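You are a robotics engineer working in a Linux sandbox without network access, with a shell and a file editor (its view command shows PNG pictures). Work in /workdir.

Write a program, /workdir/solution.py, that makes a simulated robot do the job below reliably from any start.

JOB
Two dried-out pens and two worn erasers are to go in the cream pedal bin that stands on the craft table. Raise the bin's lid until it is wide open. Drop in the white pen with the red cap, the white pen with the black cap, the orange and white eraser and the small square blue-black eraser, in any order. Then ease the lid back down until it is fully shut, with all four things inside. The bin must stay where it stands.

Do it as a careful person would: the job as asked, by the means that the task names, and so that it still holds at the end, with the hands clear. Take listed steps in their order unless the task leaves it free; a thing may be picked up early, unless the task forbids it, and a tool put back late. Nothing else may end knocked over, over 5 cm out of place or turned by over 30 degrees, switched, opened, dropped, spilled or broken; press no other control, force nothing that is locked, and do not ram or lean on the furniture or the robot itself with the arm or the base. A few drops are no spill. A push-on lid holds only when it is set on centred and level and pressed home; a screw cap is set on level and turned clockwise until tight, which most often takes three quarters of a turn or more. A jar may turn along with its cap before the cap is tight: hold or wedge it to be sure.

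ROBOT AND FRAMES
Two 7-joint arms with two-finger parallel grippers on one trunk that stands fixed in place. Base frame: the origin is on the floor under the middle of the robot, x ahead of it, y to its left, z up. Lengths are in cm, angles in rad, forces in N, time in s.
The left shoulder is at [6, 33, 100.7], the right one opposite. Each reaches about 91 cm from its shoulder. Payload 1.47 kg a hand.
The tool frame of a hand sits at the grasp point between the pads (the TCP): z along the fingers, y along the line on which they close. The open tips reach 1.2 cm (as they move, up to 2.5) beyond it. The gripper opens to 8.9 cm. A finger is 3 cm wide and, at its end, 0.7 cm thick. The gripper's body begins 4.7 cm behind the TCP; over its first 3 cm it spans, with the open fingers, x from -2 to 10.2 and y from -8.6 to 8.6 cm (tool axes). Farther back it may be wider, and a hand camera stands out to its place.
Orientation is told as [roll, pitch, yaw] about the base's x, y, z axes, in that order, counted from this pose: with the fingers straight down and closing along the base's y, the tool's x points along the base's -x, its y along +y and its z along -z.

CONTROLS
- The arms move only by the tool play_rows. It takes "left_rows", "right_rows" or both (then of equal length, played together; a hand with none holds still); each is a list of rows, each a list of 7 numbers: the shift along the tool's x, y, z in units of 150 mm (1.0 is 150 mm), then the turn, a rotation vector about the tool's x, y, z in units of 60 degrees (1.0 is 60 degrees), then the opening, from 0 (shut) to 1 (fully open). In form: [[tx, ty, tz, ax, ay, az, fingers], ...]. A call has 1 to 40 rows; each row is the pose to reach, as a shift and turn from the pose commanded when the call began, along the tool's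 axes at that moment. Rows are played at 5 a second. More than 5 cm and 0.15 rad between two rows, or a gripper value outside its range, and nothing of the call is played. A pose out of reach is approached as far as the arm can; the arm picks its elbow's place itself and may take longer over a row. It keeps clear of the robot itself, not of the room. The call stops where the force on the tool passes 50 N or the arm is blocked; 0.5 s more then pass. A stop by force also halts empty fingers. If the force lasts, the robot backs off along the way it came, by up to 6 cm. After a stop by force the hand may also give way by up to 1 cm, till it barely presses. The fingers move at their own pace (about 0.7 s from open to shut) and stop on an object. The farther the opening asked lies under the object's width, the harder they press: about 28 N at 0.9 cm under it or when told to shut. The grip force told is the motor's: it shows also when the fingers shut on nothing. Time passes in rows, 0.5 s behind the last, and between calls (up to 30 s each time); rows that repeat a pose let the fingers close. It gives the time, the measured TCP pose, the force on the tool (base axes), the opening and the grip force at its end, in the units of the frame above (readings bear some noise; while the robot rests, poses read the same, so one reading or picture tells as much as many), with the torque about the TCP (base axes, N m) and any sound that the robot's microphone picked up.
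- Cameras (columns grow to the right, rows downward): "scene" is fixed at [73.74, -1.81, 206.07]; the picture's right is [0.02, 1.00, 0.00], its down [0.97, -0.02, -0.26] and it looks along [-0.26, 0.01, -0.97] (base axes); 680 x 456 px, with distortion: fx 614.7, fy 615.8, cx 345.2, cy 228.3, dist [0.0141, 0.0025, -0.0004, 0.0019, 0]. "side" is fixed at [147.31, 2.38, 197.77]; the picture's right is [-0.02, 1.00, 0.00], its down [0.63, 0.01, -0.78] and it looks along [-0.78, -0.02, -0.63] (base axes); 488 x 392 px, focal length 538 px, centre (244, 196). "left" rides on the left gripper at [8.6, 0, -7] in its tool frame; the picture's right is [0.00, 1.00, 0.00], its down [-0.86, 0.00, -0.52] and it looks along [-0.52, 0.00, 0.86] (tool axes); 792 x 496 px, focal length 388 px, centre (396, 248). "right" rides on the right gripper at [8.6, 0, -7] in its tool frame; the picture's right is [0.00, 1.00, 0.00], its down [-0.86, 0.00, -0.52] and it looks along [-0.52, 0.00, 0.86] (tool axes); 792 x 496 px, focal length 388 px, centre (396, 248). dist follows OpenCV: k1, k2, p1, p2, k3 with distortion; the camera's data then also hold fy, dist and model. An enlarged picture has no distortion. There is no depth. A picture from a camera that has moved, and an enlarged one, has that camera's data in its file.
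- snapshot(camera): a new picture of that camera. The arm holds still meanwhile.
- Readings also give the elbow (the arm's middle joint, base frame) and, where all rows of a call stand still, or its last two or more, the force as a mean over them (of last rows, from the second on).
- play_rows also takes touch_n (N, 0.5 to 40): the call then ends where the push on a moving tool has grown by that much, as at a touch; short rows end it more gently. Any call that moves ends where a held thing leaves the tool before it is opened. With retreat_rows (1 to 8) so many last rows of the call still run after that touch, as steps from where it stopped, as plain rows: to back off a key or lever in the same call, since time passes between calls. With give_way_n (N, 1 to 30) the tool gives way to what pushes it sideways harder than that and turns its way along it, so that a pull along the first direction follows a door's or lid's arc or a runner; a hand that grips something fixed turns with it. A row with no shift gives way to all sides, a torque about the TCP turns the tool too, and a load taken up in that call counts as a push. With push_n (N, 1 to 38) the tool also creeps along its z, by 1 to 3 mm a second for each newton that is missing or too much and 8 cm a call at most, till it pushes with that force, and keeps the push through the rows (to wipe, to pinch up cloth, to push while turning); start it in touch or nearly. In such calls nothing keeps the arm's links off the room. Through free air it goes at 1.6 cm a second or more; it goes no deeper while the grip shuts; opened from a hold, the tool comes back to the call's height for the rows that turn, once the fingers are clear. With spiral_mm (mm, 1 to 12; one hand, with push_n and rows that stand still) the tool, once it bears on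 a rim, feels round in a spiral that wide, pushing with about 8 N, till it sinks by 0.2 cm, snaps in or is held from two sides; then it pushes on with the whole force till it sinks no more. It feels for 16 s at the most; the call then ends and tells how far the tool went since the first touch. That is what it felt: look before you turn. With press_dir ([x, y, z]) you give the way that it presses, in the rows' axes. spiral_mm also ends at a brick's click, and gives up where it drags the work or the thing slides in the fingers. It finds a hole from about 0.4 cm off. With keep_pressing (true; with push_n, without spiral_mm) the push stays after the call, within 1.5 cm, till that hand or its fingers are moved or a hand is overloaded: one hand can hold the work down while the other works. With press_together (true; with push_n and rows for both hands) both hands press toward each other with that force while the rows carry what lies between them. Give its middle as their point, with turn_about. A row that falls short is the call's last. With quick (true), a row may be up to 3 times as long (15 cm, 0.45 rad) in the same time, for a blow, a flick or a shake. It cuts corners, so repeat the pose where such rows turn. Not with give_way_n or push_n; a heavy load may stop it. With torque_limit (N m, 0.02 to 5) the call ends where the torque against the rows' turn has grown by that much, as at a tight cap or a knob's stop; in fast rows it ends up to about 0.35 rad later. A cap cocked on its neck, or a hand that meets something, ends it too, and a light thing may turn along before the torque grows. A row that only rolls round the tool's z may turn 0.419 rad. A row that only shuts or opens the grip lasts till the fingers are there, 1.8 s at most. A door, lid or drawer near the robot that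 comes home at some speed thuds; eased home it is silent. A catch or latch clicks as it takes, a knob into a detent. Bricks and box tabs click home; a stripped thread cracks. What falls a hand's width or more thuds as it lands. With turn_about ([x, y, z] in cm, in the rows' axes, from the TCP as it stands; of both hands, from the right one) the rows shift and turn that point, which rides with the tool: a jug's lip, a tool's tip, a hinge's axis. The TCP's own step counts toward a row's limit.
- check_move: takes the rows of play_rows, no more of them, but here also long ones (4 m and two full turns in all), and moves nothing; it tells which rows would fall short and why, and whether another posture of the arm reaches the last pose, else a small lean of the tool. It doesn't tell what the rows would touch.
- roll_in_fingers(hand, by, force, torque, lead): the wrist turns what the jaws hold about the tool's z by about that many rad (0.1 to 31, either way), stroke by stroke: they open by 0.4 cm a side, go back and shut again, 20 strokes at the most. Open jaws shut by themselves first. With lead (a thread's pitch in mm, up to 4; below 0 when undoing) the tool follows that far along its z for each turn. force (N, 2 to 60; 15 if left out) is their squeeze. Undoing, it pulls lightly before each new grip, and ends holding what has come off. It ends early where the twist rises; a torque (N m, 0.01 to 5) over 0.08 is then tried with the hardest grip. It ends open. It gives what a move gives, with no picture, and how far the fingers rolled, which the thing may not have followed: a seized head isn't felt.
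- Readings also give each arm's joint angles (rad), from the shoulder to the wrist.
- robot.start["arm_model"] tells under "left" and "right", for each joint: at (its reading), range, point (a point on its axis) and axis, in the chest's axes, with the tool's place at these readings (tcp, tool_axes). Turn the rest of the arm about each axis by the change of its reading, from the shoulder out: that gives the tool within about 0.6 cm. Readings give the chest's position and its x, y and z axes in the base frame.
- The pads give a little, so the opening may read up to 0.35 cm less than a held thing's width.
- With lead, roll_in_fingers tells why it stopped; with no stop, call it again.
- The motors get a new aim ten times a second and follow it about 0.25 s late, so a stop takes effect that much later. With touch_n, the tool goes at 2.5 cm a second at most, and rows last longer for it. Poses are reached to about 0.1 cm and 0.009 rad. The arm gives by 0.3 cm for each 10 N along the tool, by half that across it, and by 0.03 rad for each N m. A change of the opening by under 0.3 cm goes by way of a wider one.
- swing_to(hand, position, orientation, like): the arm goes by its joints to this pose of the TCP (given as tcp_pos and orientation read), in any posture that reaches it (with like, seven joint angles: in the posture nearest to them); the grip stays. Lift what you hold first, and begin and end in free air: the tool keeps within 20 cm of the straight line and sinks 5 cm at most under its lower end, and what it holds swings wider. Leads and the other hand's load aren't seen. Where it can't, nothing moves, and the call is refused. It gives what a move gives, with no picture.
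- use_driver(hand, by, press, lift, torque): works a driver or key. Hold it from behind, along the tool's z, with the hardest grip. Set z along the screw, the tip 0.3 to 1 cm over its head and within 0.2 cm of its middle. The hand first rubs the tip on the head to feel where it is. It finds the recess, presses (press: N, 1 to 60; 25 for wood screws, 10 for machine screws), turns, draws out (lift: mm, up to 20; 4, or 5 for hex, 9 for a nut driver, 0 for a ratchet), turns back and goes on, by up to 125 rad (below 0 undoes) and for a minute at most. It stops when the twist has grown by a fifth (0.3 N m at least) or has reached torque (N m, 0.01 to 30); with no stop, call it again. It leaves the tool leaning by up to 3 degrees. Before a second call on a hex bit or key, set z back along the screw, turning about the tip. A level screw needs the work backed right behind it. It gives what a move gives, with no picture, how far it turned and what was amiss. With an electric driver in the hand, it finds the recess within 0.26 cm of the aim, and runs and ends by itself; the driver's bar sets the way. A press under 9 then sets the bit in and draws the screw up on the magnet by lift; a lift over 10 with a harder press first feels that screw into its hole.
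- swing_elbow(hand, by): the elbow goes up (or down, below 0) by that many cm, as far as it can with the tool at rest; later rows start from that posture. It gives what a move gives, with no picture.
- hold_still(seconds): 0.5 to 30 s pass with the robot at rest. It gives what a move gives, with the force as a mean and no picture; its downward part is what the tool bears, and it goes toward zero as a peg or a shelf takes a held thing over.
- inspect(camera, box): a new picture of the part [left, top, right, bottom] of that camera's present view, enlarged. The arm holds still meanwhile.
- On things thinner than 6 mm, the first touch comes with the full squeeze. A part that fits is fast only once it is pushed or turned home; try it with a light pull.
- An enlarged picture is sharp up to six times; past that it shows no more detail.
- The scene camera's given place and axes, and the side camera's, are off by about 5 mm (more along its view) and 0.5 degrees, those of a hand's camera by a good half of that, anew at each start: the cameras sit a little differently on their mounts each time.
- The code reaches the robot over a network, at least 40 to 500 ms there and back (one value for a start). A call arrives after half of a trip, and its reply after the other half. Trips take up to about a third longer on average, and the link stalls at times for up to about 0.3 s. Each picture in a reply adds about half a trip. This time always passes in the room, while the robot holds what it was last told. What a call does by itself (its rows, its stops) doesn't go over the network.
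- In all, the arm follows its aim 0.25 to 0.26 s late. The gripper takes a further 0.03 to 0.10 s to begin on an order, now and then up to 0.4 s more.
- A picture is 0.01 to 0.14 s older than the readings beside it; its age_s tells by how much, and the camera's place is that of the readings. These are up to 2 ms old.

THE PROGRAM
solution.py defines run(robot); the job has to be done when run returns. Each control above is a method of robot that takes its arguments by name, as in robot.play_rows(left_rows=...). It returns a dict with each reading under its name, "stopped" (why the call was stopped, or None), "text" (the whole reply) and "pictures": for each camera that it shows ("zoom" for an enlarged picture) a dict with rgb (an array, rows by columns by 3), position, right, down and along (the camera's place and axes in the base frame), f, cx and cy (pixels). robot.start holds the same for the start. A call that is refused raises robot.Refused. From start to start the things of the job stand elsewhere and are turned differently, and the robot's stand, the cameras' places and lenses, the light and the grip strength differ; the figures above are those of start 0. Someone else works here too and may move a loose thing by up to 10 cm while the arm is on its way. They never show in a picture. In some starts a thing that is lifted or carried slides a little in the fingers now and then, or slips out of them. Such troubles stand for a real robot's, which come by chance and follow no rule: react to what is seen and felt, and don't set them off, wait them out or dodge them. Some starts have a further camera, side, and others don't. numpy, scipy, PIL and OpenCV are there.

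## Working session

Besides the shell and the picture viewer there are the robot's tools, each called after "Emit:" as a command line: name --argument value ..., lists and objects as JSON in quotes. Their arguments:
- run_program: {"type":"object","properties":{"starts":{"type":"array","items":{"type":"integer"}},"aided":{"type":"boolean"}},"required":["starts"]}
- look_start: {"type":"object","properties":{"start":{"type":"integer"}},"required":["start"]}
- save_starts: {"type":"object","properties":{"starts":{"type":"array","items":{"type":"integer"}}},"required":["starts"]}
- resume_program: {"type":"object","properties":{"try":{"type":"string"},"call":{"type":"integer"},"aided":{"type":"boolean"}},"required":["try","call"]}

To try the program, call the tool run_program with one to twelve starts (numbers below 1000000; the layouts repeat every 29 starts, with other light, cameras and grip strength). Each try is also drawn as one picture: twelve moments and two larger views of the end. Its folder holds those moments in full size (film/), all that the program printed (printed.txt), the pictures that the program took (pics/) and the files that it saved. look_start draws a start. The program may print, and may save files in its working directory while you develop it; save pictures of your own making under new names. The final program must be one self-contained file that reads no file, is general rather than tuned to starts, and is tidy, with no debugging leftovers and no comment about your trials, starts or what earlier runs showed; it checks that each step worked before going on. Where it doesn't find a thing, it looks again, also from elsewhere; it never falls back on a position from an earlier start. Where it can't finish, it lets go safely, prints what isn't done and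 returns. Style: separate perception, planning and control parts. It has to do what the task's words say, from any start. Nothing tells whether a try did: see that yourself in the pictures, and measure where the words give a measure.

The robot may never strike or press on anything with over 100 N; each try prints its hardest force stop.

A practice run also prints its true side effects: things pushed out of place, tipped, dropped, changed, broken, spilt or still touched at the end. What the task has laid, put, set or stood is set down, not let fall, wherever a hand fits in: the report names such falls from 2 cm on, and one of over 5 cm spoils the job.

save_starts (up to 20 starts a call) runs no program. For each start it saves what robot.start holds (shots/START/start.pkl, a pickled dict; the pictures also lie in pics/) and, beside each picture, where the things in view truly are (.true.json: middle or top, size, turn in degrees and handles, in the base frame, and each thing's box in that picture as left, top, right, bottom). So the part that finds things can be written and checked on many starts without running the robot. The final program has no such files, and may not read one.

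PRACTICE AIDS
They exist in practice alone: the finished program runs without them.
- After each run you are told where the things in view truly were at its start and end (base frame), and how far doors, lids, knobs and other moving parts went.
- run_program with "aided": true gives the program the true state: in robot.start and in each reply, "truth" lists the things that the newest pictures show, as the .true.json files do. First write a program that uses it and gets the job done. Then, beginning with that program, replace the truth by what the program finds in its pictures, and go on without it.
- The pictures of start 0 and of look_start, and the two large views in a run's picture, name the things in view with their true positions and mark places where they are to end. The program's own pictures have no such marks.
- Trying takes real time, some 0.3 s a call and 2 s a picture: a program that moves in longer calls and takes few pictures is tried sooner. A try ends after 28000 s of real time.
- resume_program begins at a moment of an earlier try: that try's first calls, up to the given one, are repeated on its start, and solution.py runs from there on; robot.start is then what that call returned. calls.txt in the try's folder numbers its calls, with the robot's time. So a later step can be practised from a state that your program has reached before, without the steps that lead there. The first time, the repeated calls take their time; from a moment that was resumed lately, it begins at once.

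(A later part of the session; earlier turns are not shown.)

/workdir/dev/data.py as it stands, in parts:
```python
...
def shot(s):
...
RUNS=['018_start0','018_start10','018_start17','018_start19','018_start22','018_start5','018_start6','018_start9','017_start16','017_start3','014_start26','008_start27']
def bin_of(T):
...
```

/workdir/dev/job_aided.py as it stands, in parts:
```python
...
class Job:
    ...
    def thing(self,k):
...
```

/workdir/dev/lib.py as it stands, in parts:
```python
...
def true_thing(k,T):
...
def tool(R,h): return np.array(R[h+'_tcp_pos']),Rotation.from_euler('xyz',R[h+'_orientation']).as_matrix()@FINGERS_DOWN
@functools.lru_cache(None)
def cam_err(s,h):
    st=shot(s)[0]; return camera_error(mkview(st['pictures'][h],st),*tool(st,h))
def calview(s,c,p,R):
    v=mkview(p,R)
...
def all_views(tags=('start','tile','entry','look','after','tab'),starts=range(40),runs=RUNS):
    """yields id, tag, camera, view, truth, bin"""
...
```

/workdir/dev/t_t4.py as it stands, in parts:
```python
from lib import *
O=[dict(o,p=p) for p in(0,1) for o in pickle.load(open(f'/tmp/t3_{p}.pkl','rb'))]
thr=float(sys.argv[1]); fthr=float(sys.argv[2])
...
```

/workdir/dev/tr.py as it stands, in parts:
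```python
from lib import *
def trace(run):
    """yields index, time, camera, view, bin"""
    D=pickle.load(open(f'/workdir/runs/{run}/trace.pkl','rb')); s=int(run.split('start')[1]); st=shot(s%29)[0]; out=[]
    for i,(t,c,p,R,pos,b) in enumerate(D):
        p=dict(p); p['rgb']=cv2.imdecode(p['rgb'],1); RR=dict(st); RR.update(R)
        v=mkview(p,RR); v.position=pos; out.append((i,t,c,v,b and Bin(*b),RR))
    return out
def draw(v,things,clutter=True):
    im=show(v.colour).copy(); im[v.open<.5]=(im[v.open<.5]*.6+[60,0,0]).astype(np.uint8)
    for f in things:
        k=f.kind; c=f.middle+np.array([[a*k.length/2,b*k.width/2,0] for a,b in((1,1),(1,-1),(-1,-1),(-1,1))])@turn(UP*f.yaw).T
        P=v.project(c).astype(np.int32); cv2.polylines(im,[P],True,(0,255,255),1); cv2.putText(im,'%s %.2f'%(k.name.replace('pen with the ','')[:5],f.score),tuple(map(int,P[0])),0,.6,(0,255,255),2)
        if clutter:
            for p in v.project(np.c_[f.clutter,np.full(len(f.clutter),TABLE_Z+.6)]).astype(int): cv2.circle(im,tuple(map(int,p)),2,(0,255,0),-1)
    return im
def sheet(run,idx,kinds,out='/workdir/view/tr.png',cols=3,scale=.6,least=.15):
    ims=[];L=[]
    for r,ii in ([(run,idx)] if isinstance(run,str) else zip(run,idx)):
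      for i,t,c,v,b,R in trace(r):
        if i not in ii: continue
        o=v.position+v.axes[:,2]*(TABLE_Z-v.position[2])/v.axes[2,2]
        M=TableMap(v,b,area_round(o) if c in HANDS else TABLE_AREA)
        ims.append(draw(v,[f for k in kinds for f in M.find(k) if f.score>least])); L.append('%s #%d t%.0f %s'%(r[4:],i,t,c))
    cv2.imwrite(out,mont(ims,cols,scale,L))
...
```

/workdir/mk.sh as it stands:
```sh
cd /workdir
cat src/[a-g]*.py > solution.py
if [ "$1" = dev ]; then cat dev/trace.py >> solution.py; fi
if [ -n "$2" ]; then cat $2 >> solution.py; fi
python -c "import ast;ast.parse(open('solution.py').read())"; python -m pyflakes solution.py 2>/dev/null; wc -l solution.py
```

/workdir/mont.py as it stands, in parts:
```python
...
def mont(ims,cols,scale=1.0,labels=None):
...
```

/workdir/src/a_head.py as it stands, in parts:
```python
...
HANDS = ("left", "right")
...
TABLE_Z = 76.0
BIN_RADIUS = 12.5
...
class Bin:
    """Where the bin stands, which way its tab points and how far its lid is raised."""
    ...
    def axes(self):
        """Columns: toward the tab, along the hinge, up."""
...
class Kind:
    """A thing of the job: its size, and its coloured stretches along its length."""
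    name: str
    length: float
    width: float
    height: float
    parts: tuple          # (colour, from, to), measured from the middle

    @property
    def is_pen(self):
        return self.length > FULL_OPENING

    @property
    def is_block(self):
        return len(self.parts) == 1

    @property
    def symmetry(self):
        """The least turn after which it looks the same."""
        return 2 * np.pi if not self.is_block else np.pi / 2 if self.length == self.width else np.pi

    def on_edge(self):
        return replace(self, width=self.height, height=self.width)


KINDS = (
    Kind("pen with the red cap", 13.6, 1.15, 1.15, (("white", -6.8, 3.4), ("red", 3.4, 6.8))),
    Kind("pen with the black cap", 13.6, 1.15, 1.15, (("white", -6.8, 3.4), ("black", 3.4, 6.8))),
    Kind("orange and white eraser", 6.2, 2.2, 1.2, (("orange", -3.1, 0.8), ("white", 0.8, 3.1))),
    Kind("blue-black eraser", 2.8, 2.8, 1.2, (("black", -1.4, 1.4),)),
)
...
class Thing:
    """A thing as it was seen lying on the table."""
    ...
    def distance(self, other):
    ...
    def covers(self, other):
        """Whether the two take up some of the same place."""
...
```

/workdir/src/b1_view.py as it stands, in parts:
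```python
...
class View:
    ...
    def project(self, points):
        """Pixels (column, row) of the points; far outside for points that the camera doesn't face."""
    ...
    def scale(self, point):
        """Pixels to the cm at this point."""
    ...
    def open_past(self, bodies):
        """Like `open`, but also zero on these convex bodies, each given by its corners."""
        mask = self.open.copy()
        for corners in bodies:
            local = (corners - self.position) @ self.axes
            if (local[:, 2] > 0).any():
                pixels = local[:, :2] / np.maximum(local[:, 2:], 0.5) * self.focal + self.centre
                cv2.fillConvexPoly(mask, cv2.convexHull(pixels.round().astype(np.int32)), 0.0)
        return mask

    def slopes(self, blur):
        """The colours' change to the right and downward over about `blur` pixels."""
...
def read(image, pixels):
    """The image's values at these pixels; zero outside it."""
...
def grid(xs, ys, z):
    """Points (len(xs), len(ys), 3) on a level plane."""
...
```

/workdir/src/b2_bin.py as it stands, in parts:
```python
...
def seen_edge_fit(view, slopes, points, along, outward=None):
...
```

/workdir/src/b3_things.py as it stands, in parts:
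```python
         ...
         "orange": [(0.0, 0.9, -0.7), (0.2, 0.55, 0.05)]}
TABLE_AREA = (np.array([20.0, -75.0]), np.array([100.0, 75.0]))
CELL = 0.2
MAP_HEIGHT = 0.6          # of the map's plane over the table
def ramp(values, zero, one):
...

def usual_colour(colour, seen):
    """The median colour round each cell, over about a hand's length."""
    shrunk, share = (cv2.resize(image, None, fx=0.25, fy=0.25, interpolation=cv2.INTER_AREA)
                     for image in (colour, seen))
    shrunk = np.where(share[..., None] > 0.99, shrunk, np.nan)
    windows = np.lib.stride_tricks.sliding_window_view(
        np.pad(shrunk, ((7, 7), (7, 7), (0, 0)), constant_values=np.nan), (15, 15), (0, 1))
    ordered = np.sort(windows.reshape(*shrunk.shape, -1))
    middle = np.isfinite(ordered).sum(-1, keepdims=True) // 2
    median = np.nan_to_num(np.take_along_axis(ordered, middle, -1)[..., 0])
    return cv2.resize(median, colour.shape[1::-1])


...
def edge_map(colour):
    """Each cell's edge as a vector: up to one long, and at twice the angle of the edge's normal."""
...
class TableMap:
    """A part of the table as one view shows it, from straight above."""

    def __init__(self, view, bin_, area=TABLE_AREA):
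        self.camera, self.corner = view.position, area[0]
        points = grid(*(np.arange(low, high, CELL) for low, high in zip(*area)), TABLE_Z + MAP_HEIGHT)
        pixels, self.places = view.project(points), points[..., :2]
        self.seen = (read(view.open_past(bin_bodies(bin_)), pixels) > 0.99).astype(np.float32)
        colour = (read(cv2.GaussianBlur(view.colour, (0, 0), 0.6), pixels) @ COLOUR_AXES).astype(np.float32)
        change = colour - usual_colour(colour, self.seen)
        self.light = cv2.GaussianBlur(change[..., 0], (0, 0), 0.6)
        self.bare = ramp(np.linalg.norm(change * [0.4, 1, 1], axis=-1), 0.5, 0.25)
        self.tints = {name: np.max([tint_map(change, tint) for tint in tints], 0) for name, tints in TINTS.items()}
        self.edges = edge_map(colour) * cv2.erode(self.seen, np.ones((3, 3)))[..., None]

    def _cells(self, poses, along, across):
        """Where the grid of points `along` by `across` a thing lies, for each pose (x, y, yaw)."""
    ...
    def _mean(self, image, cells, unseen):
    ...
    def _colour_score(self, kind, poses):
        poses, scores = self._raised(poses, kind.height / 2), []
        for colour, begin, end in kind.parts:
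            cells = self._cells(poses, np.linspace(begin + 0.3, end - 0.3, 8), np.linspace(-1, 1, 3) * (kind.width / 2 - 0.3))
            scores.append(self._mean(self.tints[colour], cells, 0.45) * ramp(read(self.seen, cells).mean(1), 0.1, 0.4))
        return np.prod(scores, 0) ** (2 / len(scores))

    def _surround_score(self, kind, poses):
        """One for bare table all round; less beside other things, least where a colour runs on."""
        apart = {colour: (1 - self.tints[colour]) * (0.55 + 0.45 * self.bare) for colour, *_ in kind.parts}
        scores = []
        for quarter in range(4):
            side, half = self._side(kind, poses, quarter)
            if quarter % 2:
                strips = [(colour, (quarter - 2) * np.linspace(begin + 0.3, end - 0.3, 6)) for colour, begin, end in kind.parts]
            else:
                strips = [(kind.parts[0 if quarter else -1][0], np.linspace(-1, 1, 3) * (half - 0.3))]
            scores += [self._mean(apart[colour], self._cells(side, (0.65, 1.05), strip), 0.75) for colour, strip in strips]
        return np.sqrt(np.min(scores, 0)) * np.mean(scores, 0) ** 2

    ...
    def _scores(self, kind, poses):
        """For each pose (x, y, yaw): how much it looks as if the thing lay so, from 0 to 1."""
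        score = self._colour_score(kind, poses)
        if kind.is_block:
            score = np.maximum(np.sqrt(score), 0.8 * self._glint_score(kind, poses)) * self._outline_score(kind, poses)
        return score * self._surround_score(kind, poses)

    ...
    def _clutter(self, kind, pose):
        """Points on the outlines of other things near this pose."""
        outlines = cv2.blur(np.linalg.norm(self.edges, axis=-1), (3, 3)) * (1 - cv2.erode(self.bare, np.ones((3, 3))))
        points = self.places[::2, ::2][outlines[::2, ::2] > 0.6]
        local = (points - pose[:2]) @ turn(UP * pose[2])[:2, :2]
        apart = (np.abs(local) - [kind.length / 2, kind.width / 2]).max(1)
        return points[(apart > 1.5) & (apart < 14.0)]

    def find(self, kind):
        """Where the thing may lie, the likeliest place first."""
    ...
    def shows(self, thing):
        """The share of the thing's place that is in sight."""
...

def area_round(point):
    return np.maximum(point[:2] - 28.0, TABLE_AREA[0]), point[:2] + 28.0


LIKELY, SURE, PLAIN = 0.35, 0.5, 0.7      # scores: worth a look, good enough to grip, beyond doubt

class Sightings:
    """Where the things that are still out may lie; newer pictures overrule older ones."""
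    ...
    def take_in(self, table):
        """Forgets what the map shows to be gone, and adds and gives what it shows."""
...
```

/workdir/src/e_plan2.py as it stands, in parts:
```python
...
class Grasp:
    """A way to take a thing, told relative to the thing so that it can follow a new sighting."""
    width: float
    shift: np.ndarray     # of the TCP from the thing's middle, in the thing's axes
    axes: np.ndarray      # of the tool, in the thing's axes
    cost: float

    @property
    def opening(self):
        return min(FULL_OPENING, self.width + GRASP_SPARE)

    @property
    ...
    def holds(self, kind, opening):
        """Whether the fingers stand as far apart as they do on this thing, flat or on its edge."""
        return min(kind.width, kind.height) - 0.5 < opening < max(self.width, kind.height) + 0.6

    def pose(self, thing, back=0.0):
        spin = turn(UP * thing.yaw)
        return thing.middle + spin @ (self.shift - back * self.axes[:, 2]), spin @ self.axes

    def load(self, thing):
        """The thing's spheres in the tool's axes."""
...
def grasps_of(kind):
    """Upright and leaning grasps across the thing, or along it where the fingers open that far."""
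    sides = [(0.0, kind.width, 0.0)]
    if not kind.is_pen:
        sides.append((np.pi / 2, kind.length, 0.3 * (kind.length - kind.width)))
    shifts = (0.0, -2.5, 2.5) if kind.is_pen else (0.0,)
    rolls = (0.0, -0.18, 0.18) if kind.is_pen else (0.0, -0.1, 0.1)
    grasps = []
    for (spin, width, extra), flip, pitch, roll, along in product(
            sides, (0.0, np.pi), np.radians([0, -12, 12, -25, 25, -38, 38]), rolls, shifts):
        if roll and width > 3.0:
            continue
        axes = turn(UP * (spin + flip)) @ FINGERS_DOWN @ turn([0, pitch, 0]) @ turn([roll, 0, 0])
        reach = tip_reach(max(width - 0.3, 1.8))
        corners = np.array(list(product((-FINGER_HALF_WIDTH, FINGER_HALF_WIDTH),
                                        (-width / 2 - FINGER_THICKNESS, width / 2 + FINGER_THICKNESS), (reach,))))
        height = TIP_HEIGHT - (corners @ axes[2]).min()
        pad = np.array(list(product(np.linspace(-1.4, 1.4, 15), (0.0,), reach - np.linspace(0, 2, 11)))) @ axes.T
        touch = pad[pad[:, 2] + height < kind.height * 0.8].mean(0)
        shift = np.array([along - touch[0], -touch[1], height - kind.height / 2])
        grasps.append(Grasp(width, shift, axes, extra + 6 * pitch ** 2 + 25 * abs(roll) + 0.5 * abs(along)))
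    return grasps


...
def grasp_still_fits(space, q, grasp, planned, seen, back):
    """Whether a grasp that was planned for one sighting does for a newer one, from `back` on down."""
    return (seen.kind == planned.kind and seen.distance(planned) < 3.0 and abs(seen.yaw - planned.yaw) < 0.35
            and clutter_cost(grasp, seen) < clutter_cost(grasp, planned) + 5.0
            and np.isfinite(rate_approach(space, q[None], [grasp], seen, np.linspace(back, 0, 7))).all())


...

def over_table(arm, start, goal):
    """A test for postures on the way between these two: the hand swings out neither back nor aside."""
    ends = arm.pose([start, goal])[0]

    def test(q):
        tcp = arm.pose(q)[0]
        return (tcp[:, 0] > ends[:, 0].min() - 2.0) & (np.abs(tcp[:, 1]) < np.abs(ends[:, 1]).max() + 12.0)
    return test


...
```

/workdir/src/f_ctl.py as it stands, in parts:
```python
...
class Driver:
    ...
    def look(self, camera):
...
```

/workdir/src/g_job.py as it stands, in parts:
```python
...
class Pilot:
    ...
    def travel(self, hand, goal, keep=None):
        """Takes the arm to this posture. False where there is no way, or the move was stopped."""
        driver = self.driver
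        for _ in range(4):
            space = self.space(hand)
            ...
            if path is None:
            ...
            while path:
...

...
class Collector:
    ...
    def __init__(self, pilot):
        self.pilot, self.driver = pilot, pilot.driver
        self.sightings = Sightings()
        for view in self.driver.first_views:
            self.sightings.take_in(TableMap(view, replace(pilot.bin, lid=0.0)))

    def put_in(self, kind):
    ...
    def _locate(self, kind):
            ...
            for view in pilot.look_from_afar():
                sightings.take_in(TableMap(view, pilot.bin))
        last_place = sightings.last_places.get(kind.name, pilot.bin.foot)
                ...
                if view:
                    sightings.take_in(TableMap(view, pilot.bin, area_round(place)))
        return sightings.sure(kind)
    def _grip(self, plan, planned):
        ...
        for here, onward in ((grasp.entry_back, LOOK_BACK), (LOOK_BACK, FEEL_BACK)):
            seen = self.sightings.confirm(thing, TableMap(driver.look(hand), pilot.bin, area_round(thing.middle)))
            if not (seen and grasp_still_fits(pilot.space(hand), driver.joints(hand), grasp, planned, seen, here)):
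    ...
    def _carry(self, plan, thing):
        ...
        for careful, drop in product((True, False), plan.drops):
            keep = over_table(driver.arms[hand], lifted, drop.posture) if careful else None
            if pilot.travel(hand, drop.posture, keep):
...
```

```bash
cd /workdir && python - <<'EOF'
def sub(path, old, new, count=1):
    s=open(path).read(); assert s.count(old)>=1, (path, old); open(path,'w').write(s.replace(old,new,count))
sub('src/b1_view.py','''            local = (corners - self.position) @ self.axes
            if (local[:, 2] > 0).any():
                pixels = local[:, :2] / np.maximum(local[:, 2:], 0.5) * self.focal + self.centre
                cv2.fillConvexPoly''','''            local = (corners - self.position) @ self.axes
            ahead, behind = local[local[:, 2] > 2.0], local[local[:, 2] <= 2.0, None]
            if len(ahead):
                cuts = behind + (ahead - behind) * (2.0 - behind[..., 2:]) / (ahead - behind)[..., 2:]
                local = np.vstack([ahead, cuts.reshape(-1, 3)])
                pixels = local[:, :2] / local[:, 2:] * self.focal + self.centre
                cv2.fillConvexPoly''')
sub('src/b3_things.py','''TABLE_AREA = (np.array([20.0, -75.0]), np.array([100.0, 75.0]))
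''','''TABLE_AREA = np.array([(20.0, -75.0), (100.0, 75.0)])
''')
sub('src/b3_things.py','''def usual_colour(colour, seen):''','''def table_front(views, bin_):
    """How far ahead the table begins: the nearest of the long straight edges that show best."""
    xs = np.arange(TABLE_AREA[0, 0], bin_.x - BIN_RADIUS + 2.0, 0.25)
    lines, along = grid(xs, np.arange(-60.0, 61.0, 2.0), TABLE_Z), np.array([0.0, 1.0, 0.0])
    fit = sum(seen_edge_fit(view, view.slopes(max(1.0, 0.35 * view.scale(bin_.foot))), lines, along).mean(1)
              for view in views)
    return xs[np.argmax(fit >= 0.75 * fit.max())]


def usual_colour(colour, seen):''')
sub('src/b3_things.py','''    """A part of the table as one view shows it, from straight above."""

    def __init__(self, view, bin_, area=TABLE_AREA):
        self.camera, self.corner = view.position, area[0]
        points = grid(*(np.arange(low, high, CELL) for low, high in zip(*area)), TABLE_Z + MAP_HEIGHT)
''','''    """The table, or its part `near` a point, as one view shows it from straight above.

    What lies before the table's `front` counts as bare."""

    def __init__(self, view, bin_, front, near=None):
        area = TABLE_AREA if near is None else near[:2] + np.array([[-28.0], [28.0]])
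        self.camera, self.corner = view.position, area[0]
        points = grid(*(np.arange(low, high, CELL) for low, high in area.T), TABLE_Z + MAP_HEIGHT)
''')
sub('src/b3_things.py','''        change = colour - usual_colour(colour, self.seen)
''','''        on_table = ramp(points[..., :1], front + 0.5, front + 1.0)
        change = (colour - usual_colour(colour, self.seen * on_table[..., 0])) * on_table
''')
sub('src/b3_things.py',"self.edges = edge_map(colour) * cv2.erode","self.edges = edge_map(colour) * on_table * cv2.erode")
sub('src/b3_things.py','''def area_round(point):
    return np.maximum(point[:2] - 28.0, TABLE_AREA[0]), point[:2] + 28.0


''','')
sub('src/b3_things.py','''            cells = self._cells(poses, np.linspace(begin + 0.3, end - 0.3, 8), np.linspace(-1, 1, 3) * (kind.width / 2 - 0.3))
            scores.append(self._mean(self.tints[colour], cells, 0.45) * ramp(read(self.seen, cells).mean(1), 0.1, 0.4))
''','''            cells = self._cells(poses, np.linspace(begin + 0.3, end - 0.3, 8),
                                np.linspace(-1, 1, 3) * (kind.width / 2 - 0.3))
            in_sight = ramp(read(self.seen, cells).mean(1), 0.1, 0.4)
            scores.append(self._mean(self.tints[colour], cells, 0.45) * in_sight)
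''')
sub('src/b3_things.py','''                strips = [(colour, (quarter - 2) * np.linspace(begin + 0.3, end - 0.3, 6)) for colour, begin, end in kind.parts]
''','''                strips = [(colour, (quarter - 2) * np.linspace(begin + 0.3, end - 0.3, 6))
                          for colour, begin, end in kind.parts]
''')
sub('src/e_plan2.py','''def over_table(arm, start, goal):
    """A test for postures on the way between these two: the hand swings out neither back nor aside."""
''','''def over_table(arm, start, goal, front):
    """A test for postures on the way between these two: the hand doesn't swing out beyond the table."""
''')
sub('src/e_plan2.py',"        return (tcp[:, 0] > ends[:, 0].min() - 2.0) & (np.abs(tcp[:, 1]) < np.abs(ends[:, 1]).max() + 12.0)",
"        return ((tcp[:, 0] > min(front + 7.0, ends[:, 0].min() - 2.0))\n                & (np.abs(tcp[:, 1]) < np.abs(ends[:, 1]).max() + 12.0))")
sub('src/g_job.py','''        self.sightings = Sightings()
        for view in self.driver.first_views:
            self.sightings.take_in(TableMap(view, replace(pilot.bin, lid=0.0)))
''','''        self.front = table_front(self.driver.first_views, pilot.bin)
        self.sightings = Sightings()
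        for view in self.driver.first_views:
            self.sightings.take_in(self._map(view))

    def _map(self, view, near=None):
        return TableMap(view, self.pilot.bin, self.front, near)
''')
sub('src/g_job.py',"TableMap(view, pilot.bin))","self._map(view))")
sub('src/g_job.py',"TableMap(view, pilot.bin, area_round(place))","self._map(view, place)")
sub('src/g_job.py',"TableMap(driver.look(hand), pilot.bin, area_round(thing.middle))","self._map(driver.look(hand), thing.middle)")
sub('src/g_job.py',"lifted, drop.posture) if careful","lifted, drop.posture, self.front) if careful")
sub('dev/tr.py',"M=TableMap(v,b,area_round(o) if c in HANDS else TABLE_AREA)","M=TableMap(v,b,front(int(r.split('start')[1])%29),o if c in HANDS and t>0 else None)")
open('dev/lib.py','a').write('''@functools.lru_cache(None)
def front(s):
    st,T=shot(s); return table_front([calview(s,c,p,st) for c,p in st['pictures'].items()],Bin(*bin_of(T)))
''')
open('dev/t_t3.py','w').write('''from lib import *
import time,pickle
part=int(sys.argv[1]); out=[]; t0=time.time(); n=0
SH=list(KINDS)+[KINDS[2].on_edge(),KINDS[3].on_edge()]
for id,tag,c,v,T,b in all_views(starts=range(part,40,2),runs=RUNS[part::2]):
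    o=v.position+v.axes[:,2]*(TABLE_Z-v.position[2])/v.axes[2,2]
    s=int(id[1:] if tag=='start' else id.split('start')[1])
    M=TableMap(v,b,front(s),o if tag in('entry','look') else None); n+=1
    TT=[true_thing(k,T) for k in KINDS]
    for j,k in enumerate(SH):
        t=true_thing(k,T); F=M.find(k); vis=0
        if t: vis=M.shows(t)
        hit=[f for f in F if t and np.linalg.norm(f.middle-t.middle)<3]; fal=[f for f in F if f not in hit and not any(x and x.covers(f) for x in TT)]
        out.append(dict(id=id,tag=tag,c=c,k=j,vis=vis,t=t and (t.x,t.y,t.yaw),hit=hit and (hit[0].x,hit[0].y,hit[0].yaw,hit[0].score),fal=fal and (fal[0].x,fal[0].y,fal[0].yaw,fal[0].score),n=n,scale=t and v.scale(t.middle)))
pickle.dump(out,open(f'/tmp/t3_{part}.pkl','wb')); print(n,(time.time()-t0)/n)
''')
sub('dev/t_t3s.py',"range(4)","range(6)")
EOF
cd dev; python -c "
from lib import *
print([round(min(shot(s)[1][n]['centre'][0] for n in('black fine liner','red fine liner') if n in shot(s)[1])-7-front(s),1) for s in range(40)])" | sed 's/np.float64//g'
export OMP_NUM_THREADS=1; python t_t3.py 0 & python t_t3.py 1; wait; python t_t3s.py; python -c "
from tr import *
sheet(['019_start58','019_start60','019_start59'],[[9,10],[10],[17,18,19]],[KINDS[1],KINDS[3]],least=.3)"
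```

```text
[(0.5), (0.5), (0.2), (0.5), (0.5), (3.0), (0.2), (0.5), (0.5), (0.5), (0.2), (0.2), (0.2), (0.2), (0.5), (0.0), (0.2), (0.5), (0.2), (1.5), (0.5), (0.5), (0.2), (0.2), (0.5), (0.0), (0.8), (0.5), (0.5), (0.2), (0.5), (0.5), (0.5), (0.8), (0.5), (0.2), (0.2), (0.0), (2.2), (0.2)]
171 1.0037066127821717
179 0.9983265679641808
0 near   26 true 0.86 0.90 0.94 1.00 | false 0.00 0.00 0.01 0.16 | err 0.17 0.32 0.44 | yaw 0 1 1
0 hand   52 true 0.67 0.88 0.96 1.00 | false 0.00 0.18 0.21 0.24 | err 0.24 0.43 0.99 | yaw 0 1 1
0 scene  46 true 0.78 0.88 0.93 0.98 | false 0.14 0.25 0.25 0.25 | err 1.12 1.55 1.89 | yaw 1 1 1
0 zoom   14 true 0.86 0.89 0.94 1.00 | false 0.00 0.16 0.19 0.22 | err 1.19 1.35 1.57 | yaw 0 1 2
0 side   30 true 0.00 0.30 0.63 0.94 | false 0.00 0.16 0.24 0.25 | err 0.52 1.04 1.33 | yaw 1 2 3
1 near   22 true 0.78 0.78 0.80 0.96 | false 0.20 0.30 0.38 0.53 | err 0.27 0.47 0.60 | yaw 0 1 1
1 hand   46 true 0.83 0.94 1.00 1.00 | false 0.31 0.36 0.39 0.43 | err 0.26 0.46 0.63 | yaw 1 1 2
1 scene  38 true 0.87 0.91 0.94 0.99 | false 0.24 0.30 0.33 0.34 | err 0.76 1.24 1.56 | yaw 1 2 2
1 zoom    9 true 0.93 0.93 0.94 0.98 | false 0.20 0.26 0.30 0.34 | err 1.03 1.29 1.90 | yaw 1 2 2
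1 side   24 true 0.33 0.55 0.73 0.93 | false 0.27 0.36 0.44 0.56 | err 0.53 0.91 1.12 | yaw 2 3 3
2 near   29 true 0.82 0.85 0.95 1.00 | false 0.00 0.09 0.20 0.27 | err 0.25 0.59 0.74 | yaw 1 2 3
2 hand   56 true 0.81 0.87 0.94 1.00 | false 0.16 0.28 0.32 0.36 | err 0.28 0.56 0.96 | yaw 2 4 9
2 scene  44 true 0.74 0.78 0.90 0.99 | false 0.14 0.27 0.30 0.32 | err 1.07 1.48 1.94 | yaw 2 3 5
2 zoom   10 true 0.77 0.79 0.84 0.98 | false 0.00 0.18 0.22 0.26 | err 1.12 1.28 1.48 | yaw 2 3 3
2 side   31 true 0.50 0.68 0.84 0.98 | false 0.13 0.34 0.41 0.49 | err 0.54 1.00 1.50 | yaw 3 6 8
3 near   37 true 0.61 0.67 0.70 0.85 | false 0.00 0.14 0.23 0.33 | err 0.16 0.26 0.40 | yaw 1 2 3
3 hand   54 true 0.48 0.53 0.65 0.82 | false 0.21 0.30 0.31 0.51 | err 0.25 0.43 0.79 | yaw 1 2 3
3 scene  50 true 0.47 0.51 0.57 0.76 | false 0.22 0.30 0.34 0.38 | err 0.90 1.37 1.83 | yaw 1 2 2
3 zoom   13 true 0.65 0.65 0.66 0.85 | false 0.11 0.21 0.26 0.35 | err 1.03 1.17 1.80 | yaw 1 1 1
3 side   39 true 0.37 0.51 0.72 0.86 | false 0.22 0.38 0.41 0.45 | err 0.52 0.92 1.41 | yaw 1 3 3
4 near   32 true 0.30 0.52 0.58 0.75 | false 0.00 0.15 0.28 0.36 | err 0.15 0.59 0.95 | yaw 2 5 18
4 hand   57 true 0.48 0.53 0.58 0.95 | false 0.25 0.35 0.38 0.46 | err 0.27 0.53 1.08 | yaw 1 5 9
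4 scene  44 true 0.00 0.42 0.49 0.76 | false 0.19 0.36 0.39 0.48 | err 0.96 1.58 1.95 | yaw 2 4 6
4 zoom   10 true 0.55 0.57 0.62 0.71 | false 0.00 0.22 0.31 0.36 | err 1.04 1.30 1.58 | yaw 2 3 4
4 side   32 true 0.55 0.56 0.71 0.89 | false 0.19 0.37 0.40 0.43 | err 0.58 0.94 1.31 | yaw 2 6 10
5 near   39 true 0.00 0.16 0.38 0.63 | false 0.13 0.26 0.35 0.58 | err 0.34 0.83 1.69 | yaw 90 178 179
5 hand   57 true 0.00 0.00 0.34 0.55 | false 0.33 0.47 0.49 0.53 | err 0.40 0.84 1.70 | yaw 88 177 179
5 scene  51 true 0.00 0.00 0.00 0.00 | false 0.46 0.52 0.54 0.59 | err 1.04 1.35 1.54 | yaw 87 118 178
5 zoom   13 true 0.00 0.08 0.22 0.34 | false 0.17 0.46 0.56 0.57 | err 1.04 1.32 1.77 | yaw 91 179 179
5 side   40 true 0.30 0.33 0.45 0.77 | false 0.42 0.58 0.63 0.74 | err 0.67 1.29 1.57 | yaw 86 170 179
```

View /workdir/view/tr.png

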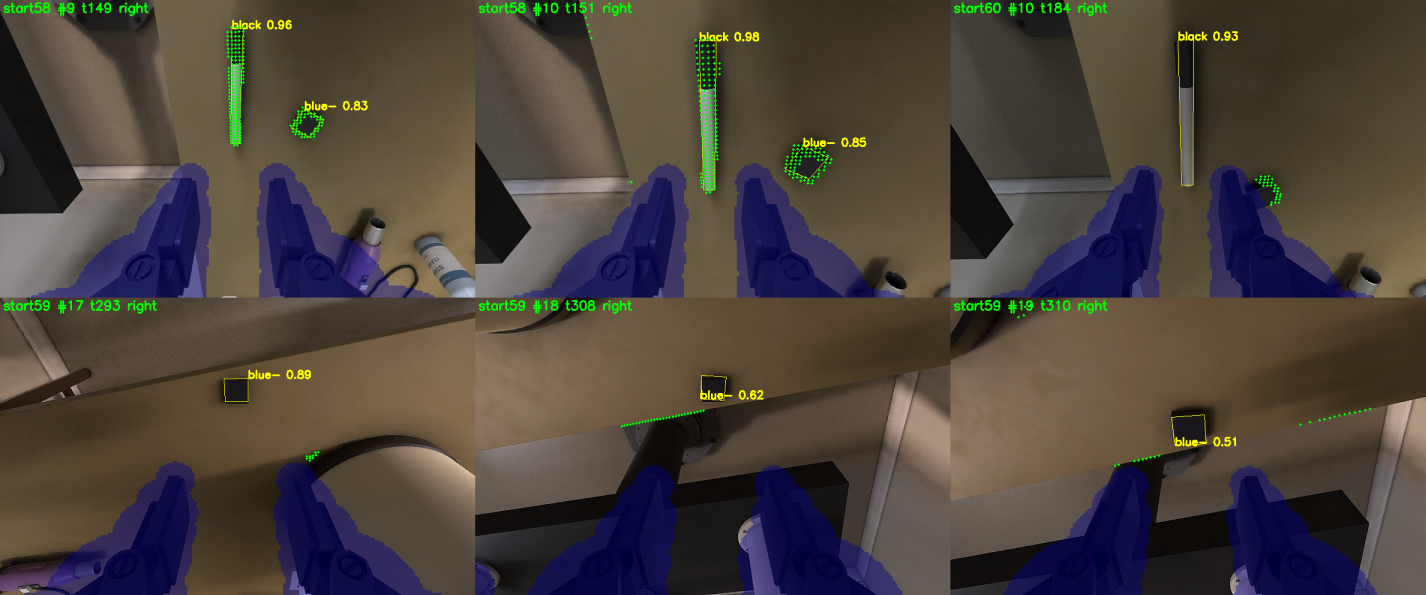

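```bash
cd /workdir && python - <<'EOF'
def sub(path, old, new, count=1):
    s=open(path).read(); assert s.count(old)>=1, (path, old); open(path,'w').write(s.replace(old,new,count))
sub('src/a_head.py','''    parts: tuple          # (colour, from, to), measured from the middle
''','''    parts: tuple          # (colour, from, to), measured from the middle
    odds: float = 1.0     # of its lying so
''')
sub('src/a_head.py',"        return replace(self, width=self.height, height=self.width)","        return self if self.is_pen else replace(self, width=self.height, height=self.width, odds=0.8)")
sub('src/b3_things.py',"        return score * self._surround_score(kind, poses)","        return kind.odds * score * self._surround_score(kind, poses)")
sub('src/b3_things.py',"self.camera, self.corner = view.position, area[0]","self.camera, self.corner, self.front = view.position, area[0], front")
sub('src/b3_things.py',"        return points[(apart > 1.5) & (apart < 14.0)]","        return points[(apart > 1.5) & (apart < 14.0) & (points[:, 0] > self.front + 2.0)]")
sub('src/e_plan2.py',"    shift: np.ndarray     # of the TCP from the thing's middle, in the thing's axes","    shift: np.ndarray     # of the TCP from the table under the thing's middle, in the thing's axes")
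sub('src/e_plan2.py',"        return thing.middle + spin @ (self.shift","        return [thing.x, thing.y, TABLE_Z] + spin @ (self.shift")
sub('src/e_plan2.py',"-touch[1], height - kind.height / 2])","-touch[1], height])")
sub('src/e_plan2.py',"    sides = [(0.0, kind.width, 0.0)]","    sides = [(0.0, max(kind.width, kind.height), 0.0)]")
sub('src/e_plan2.py',"< opening < max(self.width, kind.height) + 0.6","< opening < self.width + 0.6")
sub('src/e_plan2.py',"(seen.kind == planned.kind and seen.distance(planned) < 3.0","(seen.distance(planned) < 3.0")
EOF
cd dev; cat > t_x.py <<'EOF'
from tr import *
O=sum((pickle.load(open(f'/tmp/t3_{p}.pkl','rb')) for p in(0,1)),[])
SH=list(KINDS)+[KINDS[2].on_edge(),KINDS[3].on_edge()]
W=[o for o in O if o['fal'] and o['c']!='side' and o['fal'][3]>(.42 if o['k']<4 else .53)]; W.sort(key=lambda o:-o['fal'][3]); ims=[];L=[]
for o in W[:18]:
    kw=dict(tags=('start',),starts=[int(o['id'][1:])],runs=[]) if o['tag']=='start' else dict(tags=(o['tag'],),runs=[o['id']])
    best=None
    for id,tag,c,v,T,b in all_views(**kw):
        if c!=o['c']: continue
        f=Thing(SH[o['k']],*o['fal'],np.zeros((0,2))); M=TableMap(v,b,20.,f.middle); s=M._scores(f.kind,np.array([o['fal'][:3]]))[0]
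        if best is None or s>best[0]: best=(s,v,f)
    s,v,f=best; p=v.project(f.middle); h=v.scale(f.middle)*10
    im=draw(v,[replace(f,kind=replace(f.kind,name=''))]); ims.append(cv2.resize(cv2.getRectSubPix(im,(int(2*h),int(2*h)),tuple(map(float,p))),(230,230))); L.append('k%d %s %.2f'%(o['k'],o['c'][:2],o['fal'][3]))
cv2.imwrite('/workdir/view/tr.png',mont(ims,6,1,L))
EOF
python t_x.py; sh ../mk.sh dev
```

```text
1857 solution.py
```

View /workdir/view/tr.png

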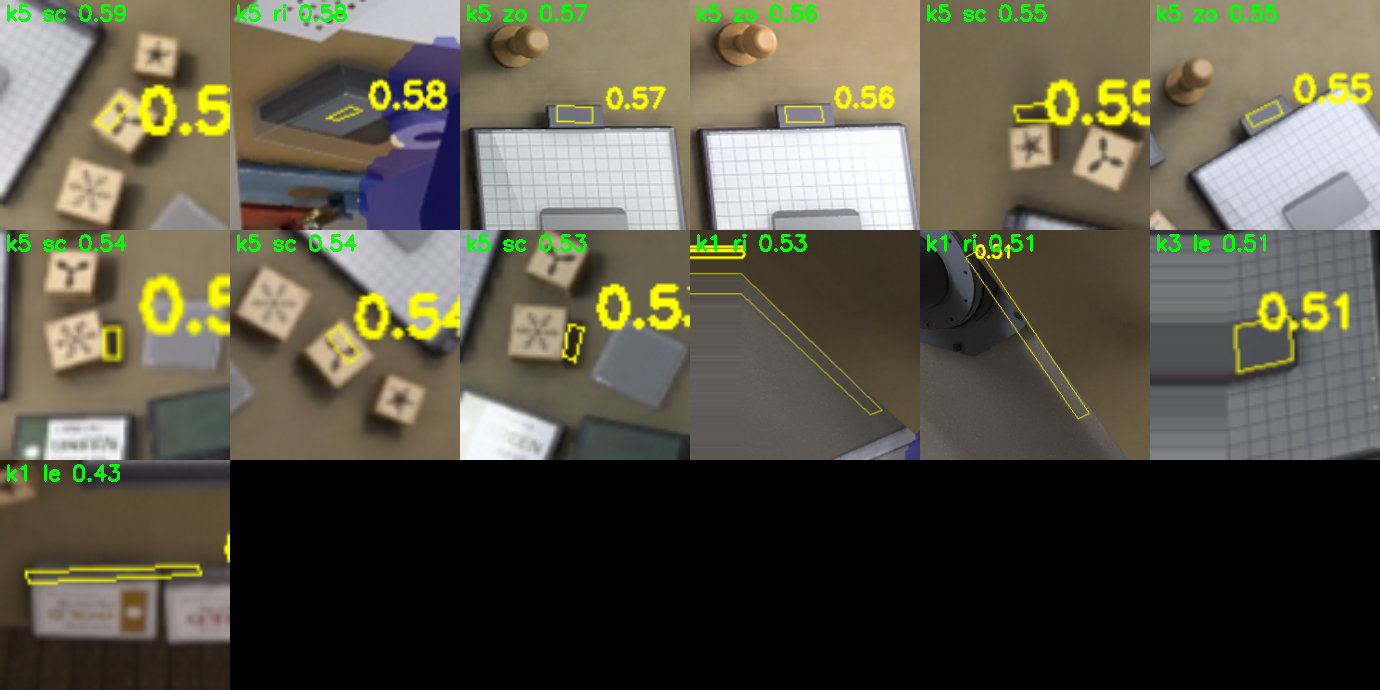

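```bash
cd /workdir/dev && cat > t_x.py <<'EOF'
from tr import *
for noside in(0,1):
  out=[]
  for s in range(40):
    st,T=shot(s); V=[calview(s,c,p,st) for c,p in st['pictures'].items() if not(noside and c=='side')]; b=Bin(*bin_of(T))
    xs=np.arange(20.,b.x-10.5,.25); P=grid(xs,np.arange(-60.,61.,2),TABLE_Z)
    F=np.array([seen_edge_fit(v,v.slopes(max(1,.35*v.scale(b.foot))),P,np.array([0,1.,0])).mean(1) for v in V])
    tr_=min(T[n]['centre'][0] for n in('black fine liner','red fine liner') if n in T)-7
    o=[]
    for f in(F.sum(0),np.sqrt(F.clip(0)).sum(0)**2,np.sqrt(cv2.dilate(F,np.ones((1,5))).clip(0)).sum(0)**2):
        t=f[np.abs(xs-tr_)<1].max(); o+=[xs[f.argmax()]-tr_,f[xs<tr_-2].max(initial=0)/t,f[xs>tr_+2].max(initial=0)/t]
    out.append(o)
  print(np.percentile(out,[0,50,90,100],axis=0).round(2))
EOF
python t_x.py
```

```text
Traceback (most recent call last):
  File "/workdir/dev/t_x.py", line 11, in <module>
    t=f[np.abs(xs-tr_)<1].max(); o+=[xs[f.argmax()]-tr_,f[xs<tr_-2].max(initial=0)/t,f[xs>tr_+2].max(initial=0)/t]
ValueError: zero-size array to reduction operation maximum which has no identity
```

```bash
cd /workdir/dev && python -c "
from lib import *
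for s in range(29):
    T=shot(s)[1]; b=bin_of(T); f=min(T[n]['centre'][0] for n in('black fine liner','red fine liner') if n in T)-7; print(s,'%.1f'%(b[0]-f),end=' | ')
"; sed -i 's/b.x-10.5/b.x-5/' t_x.py; python t_x.py
```

```text
0 19.7 | 1 24.8 | 2 18.7 | 3 24.8 | 4 27.1 | 5 24.3 | 6 21.8 | 7 27.4 | 8 22.8 | 9 27.8 | 10 25.8 | 11 26.8 | 12 25.4 | 13 25.8 | 14 25.1 | 15 24.7 | 16 26.0 | 17 26.0 | 18 19.4 | 19 9.3 | 20 23.0 | 21 23.9 | 22 14.6 | 23 23.9 | 24 16.8 | 25 17.8 | 26 28.0 | 27 24.9 | 28 18.9 | [[-0.25  0.    0.   -2.25  0.01  0.01 -0.75  0.01  0.01]
 [ 0.    0.34  0.36  0.    0.26  0.35 -0.25  0.25  0.33]
 [ 0.25  0.54  0.46  0.25  0.4   0.49  0.25  0.43  0.44]
 [ 0.25  0.97  0.53  0.25  1.12  0.57  0.75  0.75  0.52]]
[[-2.5   0.04  0.   -2.5   0.01  0.01 -0.75  0.01  0.01]
 [ 0.    0.39  0.36  0.    0.33  0.36 -0.25  0.33  0.34]
 [ 0.25  0.51  0.46  0.25  0.47  0.47  0.25  0.44  0.45]
 [ 0.25  1.06  0.53  0.25  1.38  0.7   0.75  0.64  0.51]]
```

```bash
cd /workdir && python - <<'EOF'
s=open('src/b3_things.py').read()
a=s.index('def table_front'); b=s.index('def usual_colour')
s=s[:a]+'''def table_front(views, bin_):
    """How far ahead the table begins: the long straight edge on which the views agree best."""
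    xs = np.arange(TABLE_AREA[0, 0], bin_.x - 5.0, 0.25)
    lines, along = grid(xs, np.arange(-60.0, 61.0, 2.0), TABLE_Z), np.array([0.0, 1.0, 0.0])
    fits = np.array([seen_edge_fit(view, view.slopes(max(1.0, 0.35 * view.scale(bin_.foot))), lines, along).mean(1)
                     for view in views])
    agreement = np.sqrt(cv2.dilate(fits, np.ones((1, 5))).clip(0)).sum(0)
    return xs[(agreement + fits.sum(0)).argmax()]


'''+s[b:]
open('src/b3_things.py','w').write(s)
EOF
cd dev; python -c "
from lib import *
print([float(round(min(shot(s)[1][n]['centre'][0] for n in('black fine liner','red fine liner') if n in shot(s)[1])-7-front(s),1)) for s in range(40)])"; sh ../mk.sh dev
```

```text
[-0.2, 0.0, 0.0, 0.2, 0.0, -0.2, 0.0, 0.2, 0.0, 0.2, 0.0, 0.0, -0.2, 0.0, 0.0, -0.2, 0.0, 0.0, 0.0, 0.2, 0.2, 0.0, 0.2, -0.2, 0.2, -0.2, 0.0, 0.2, 0.2, 0.0, 0.0, 0.0, 0.2, 0.2, 0.0, -0.2, 0.0, -0.2, 0.0, 0.0]
1858 solution.py
```

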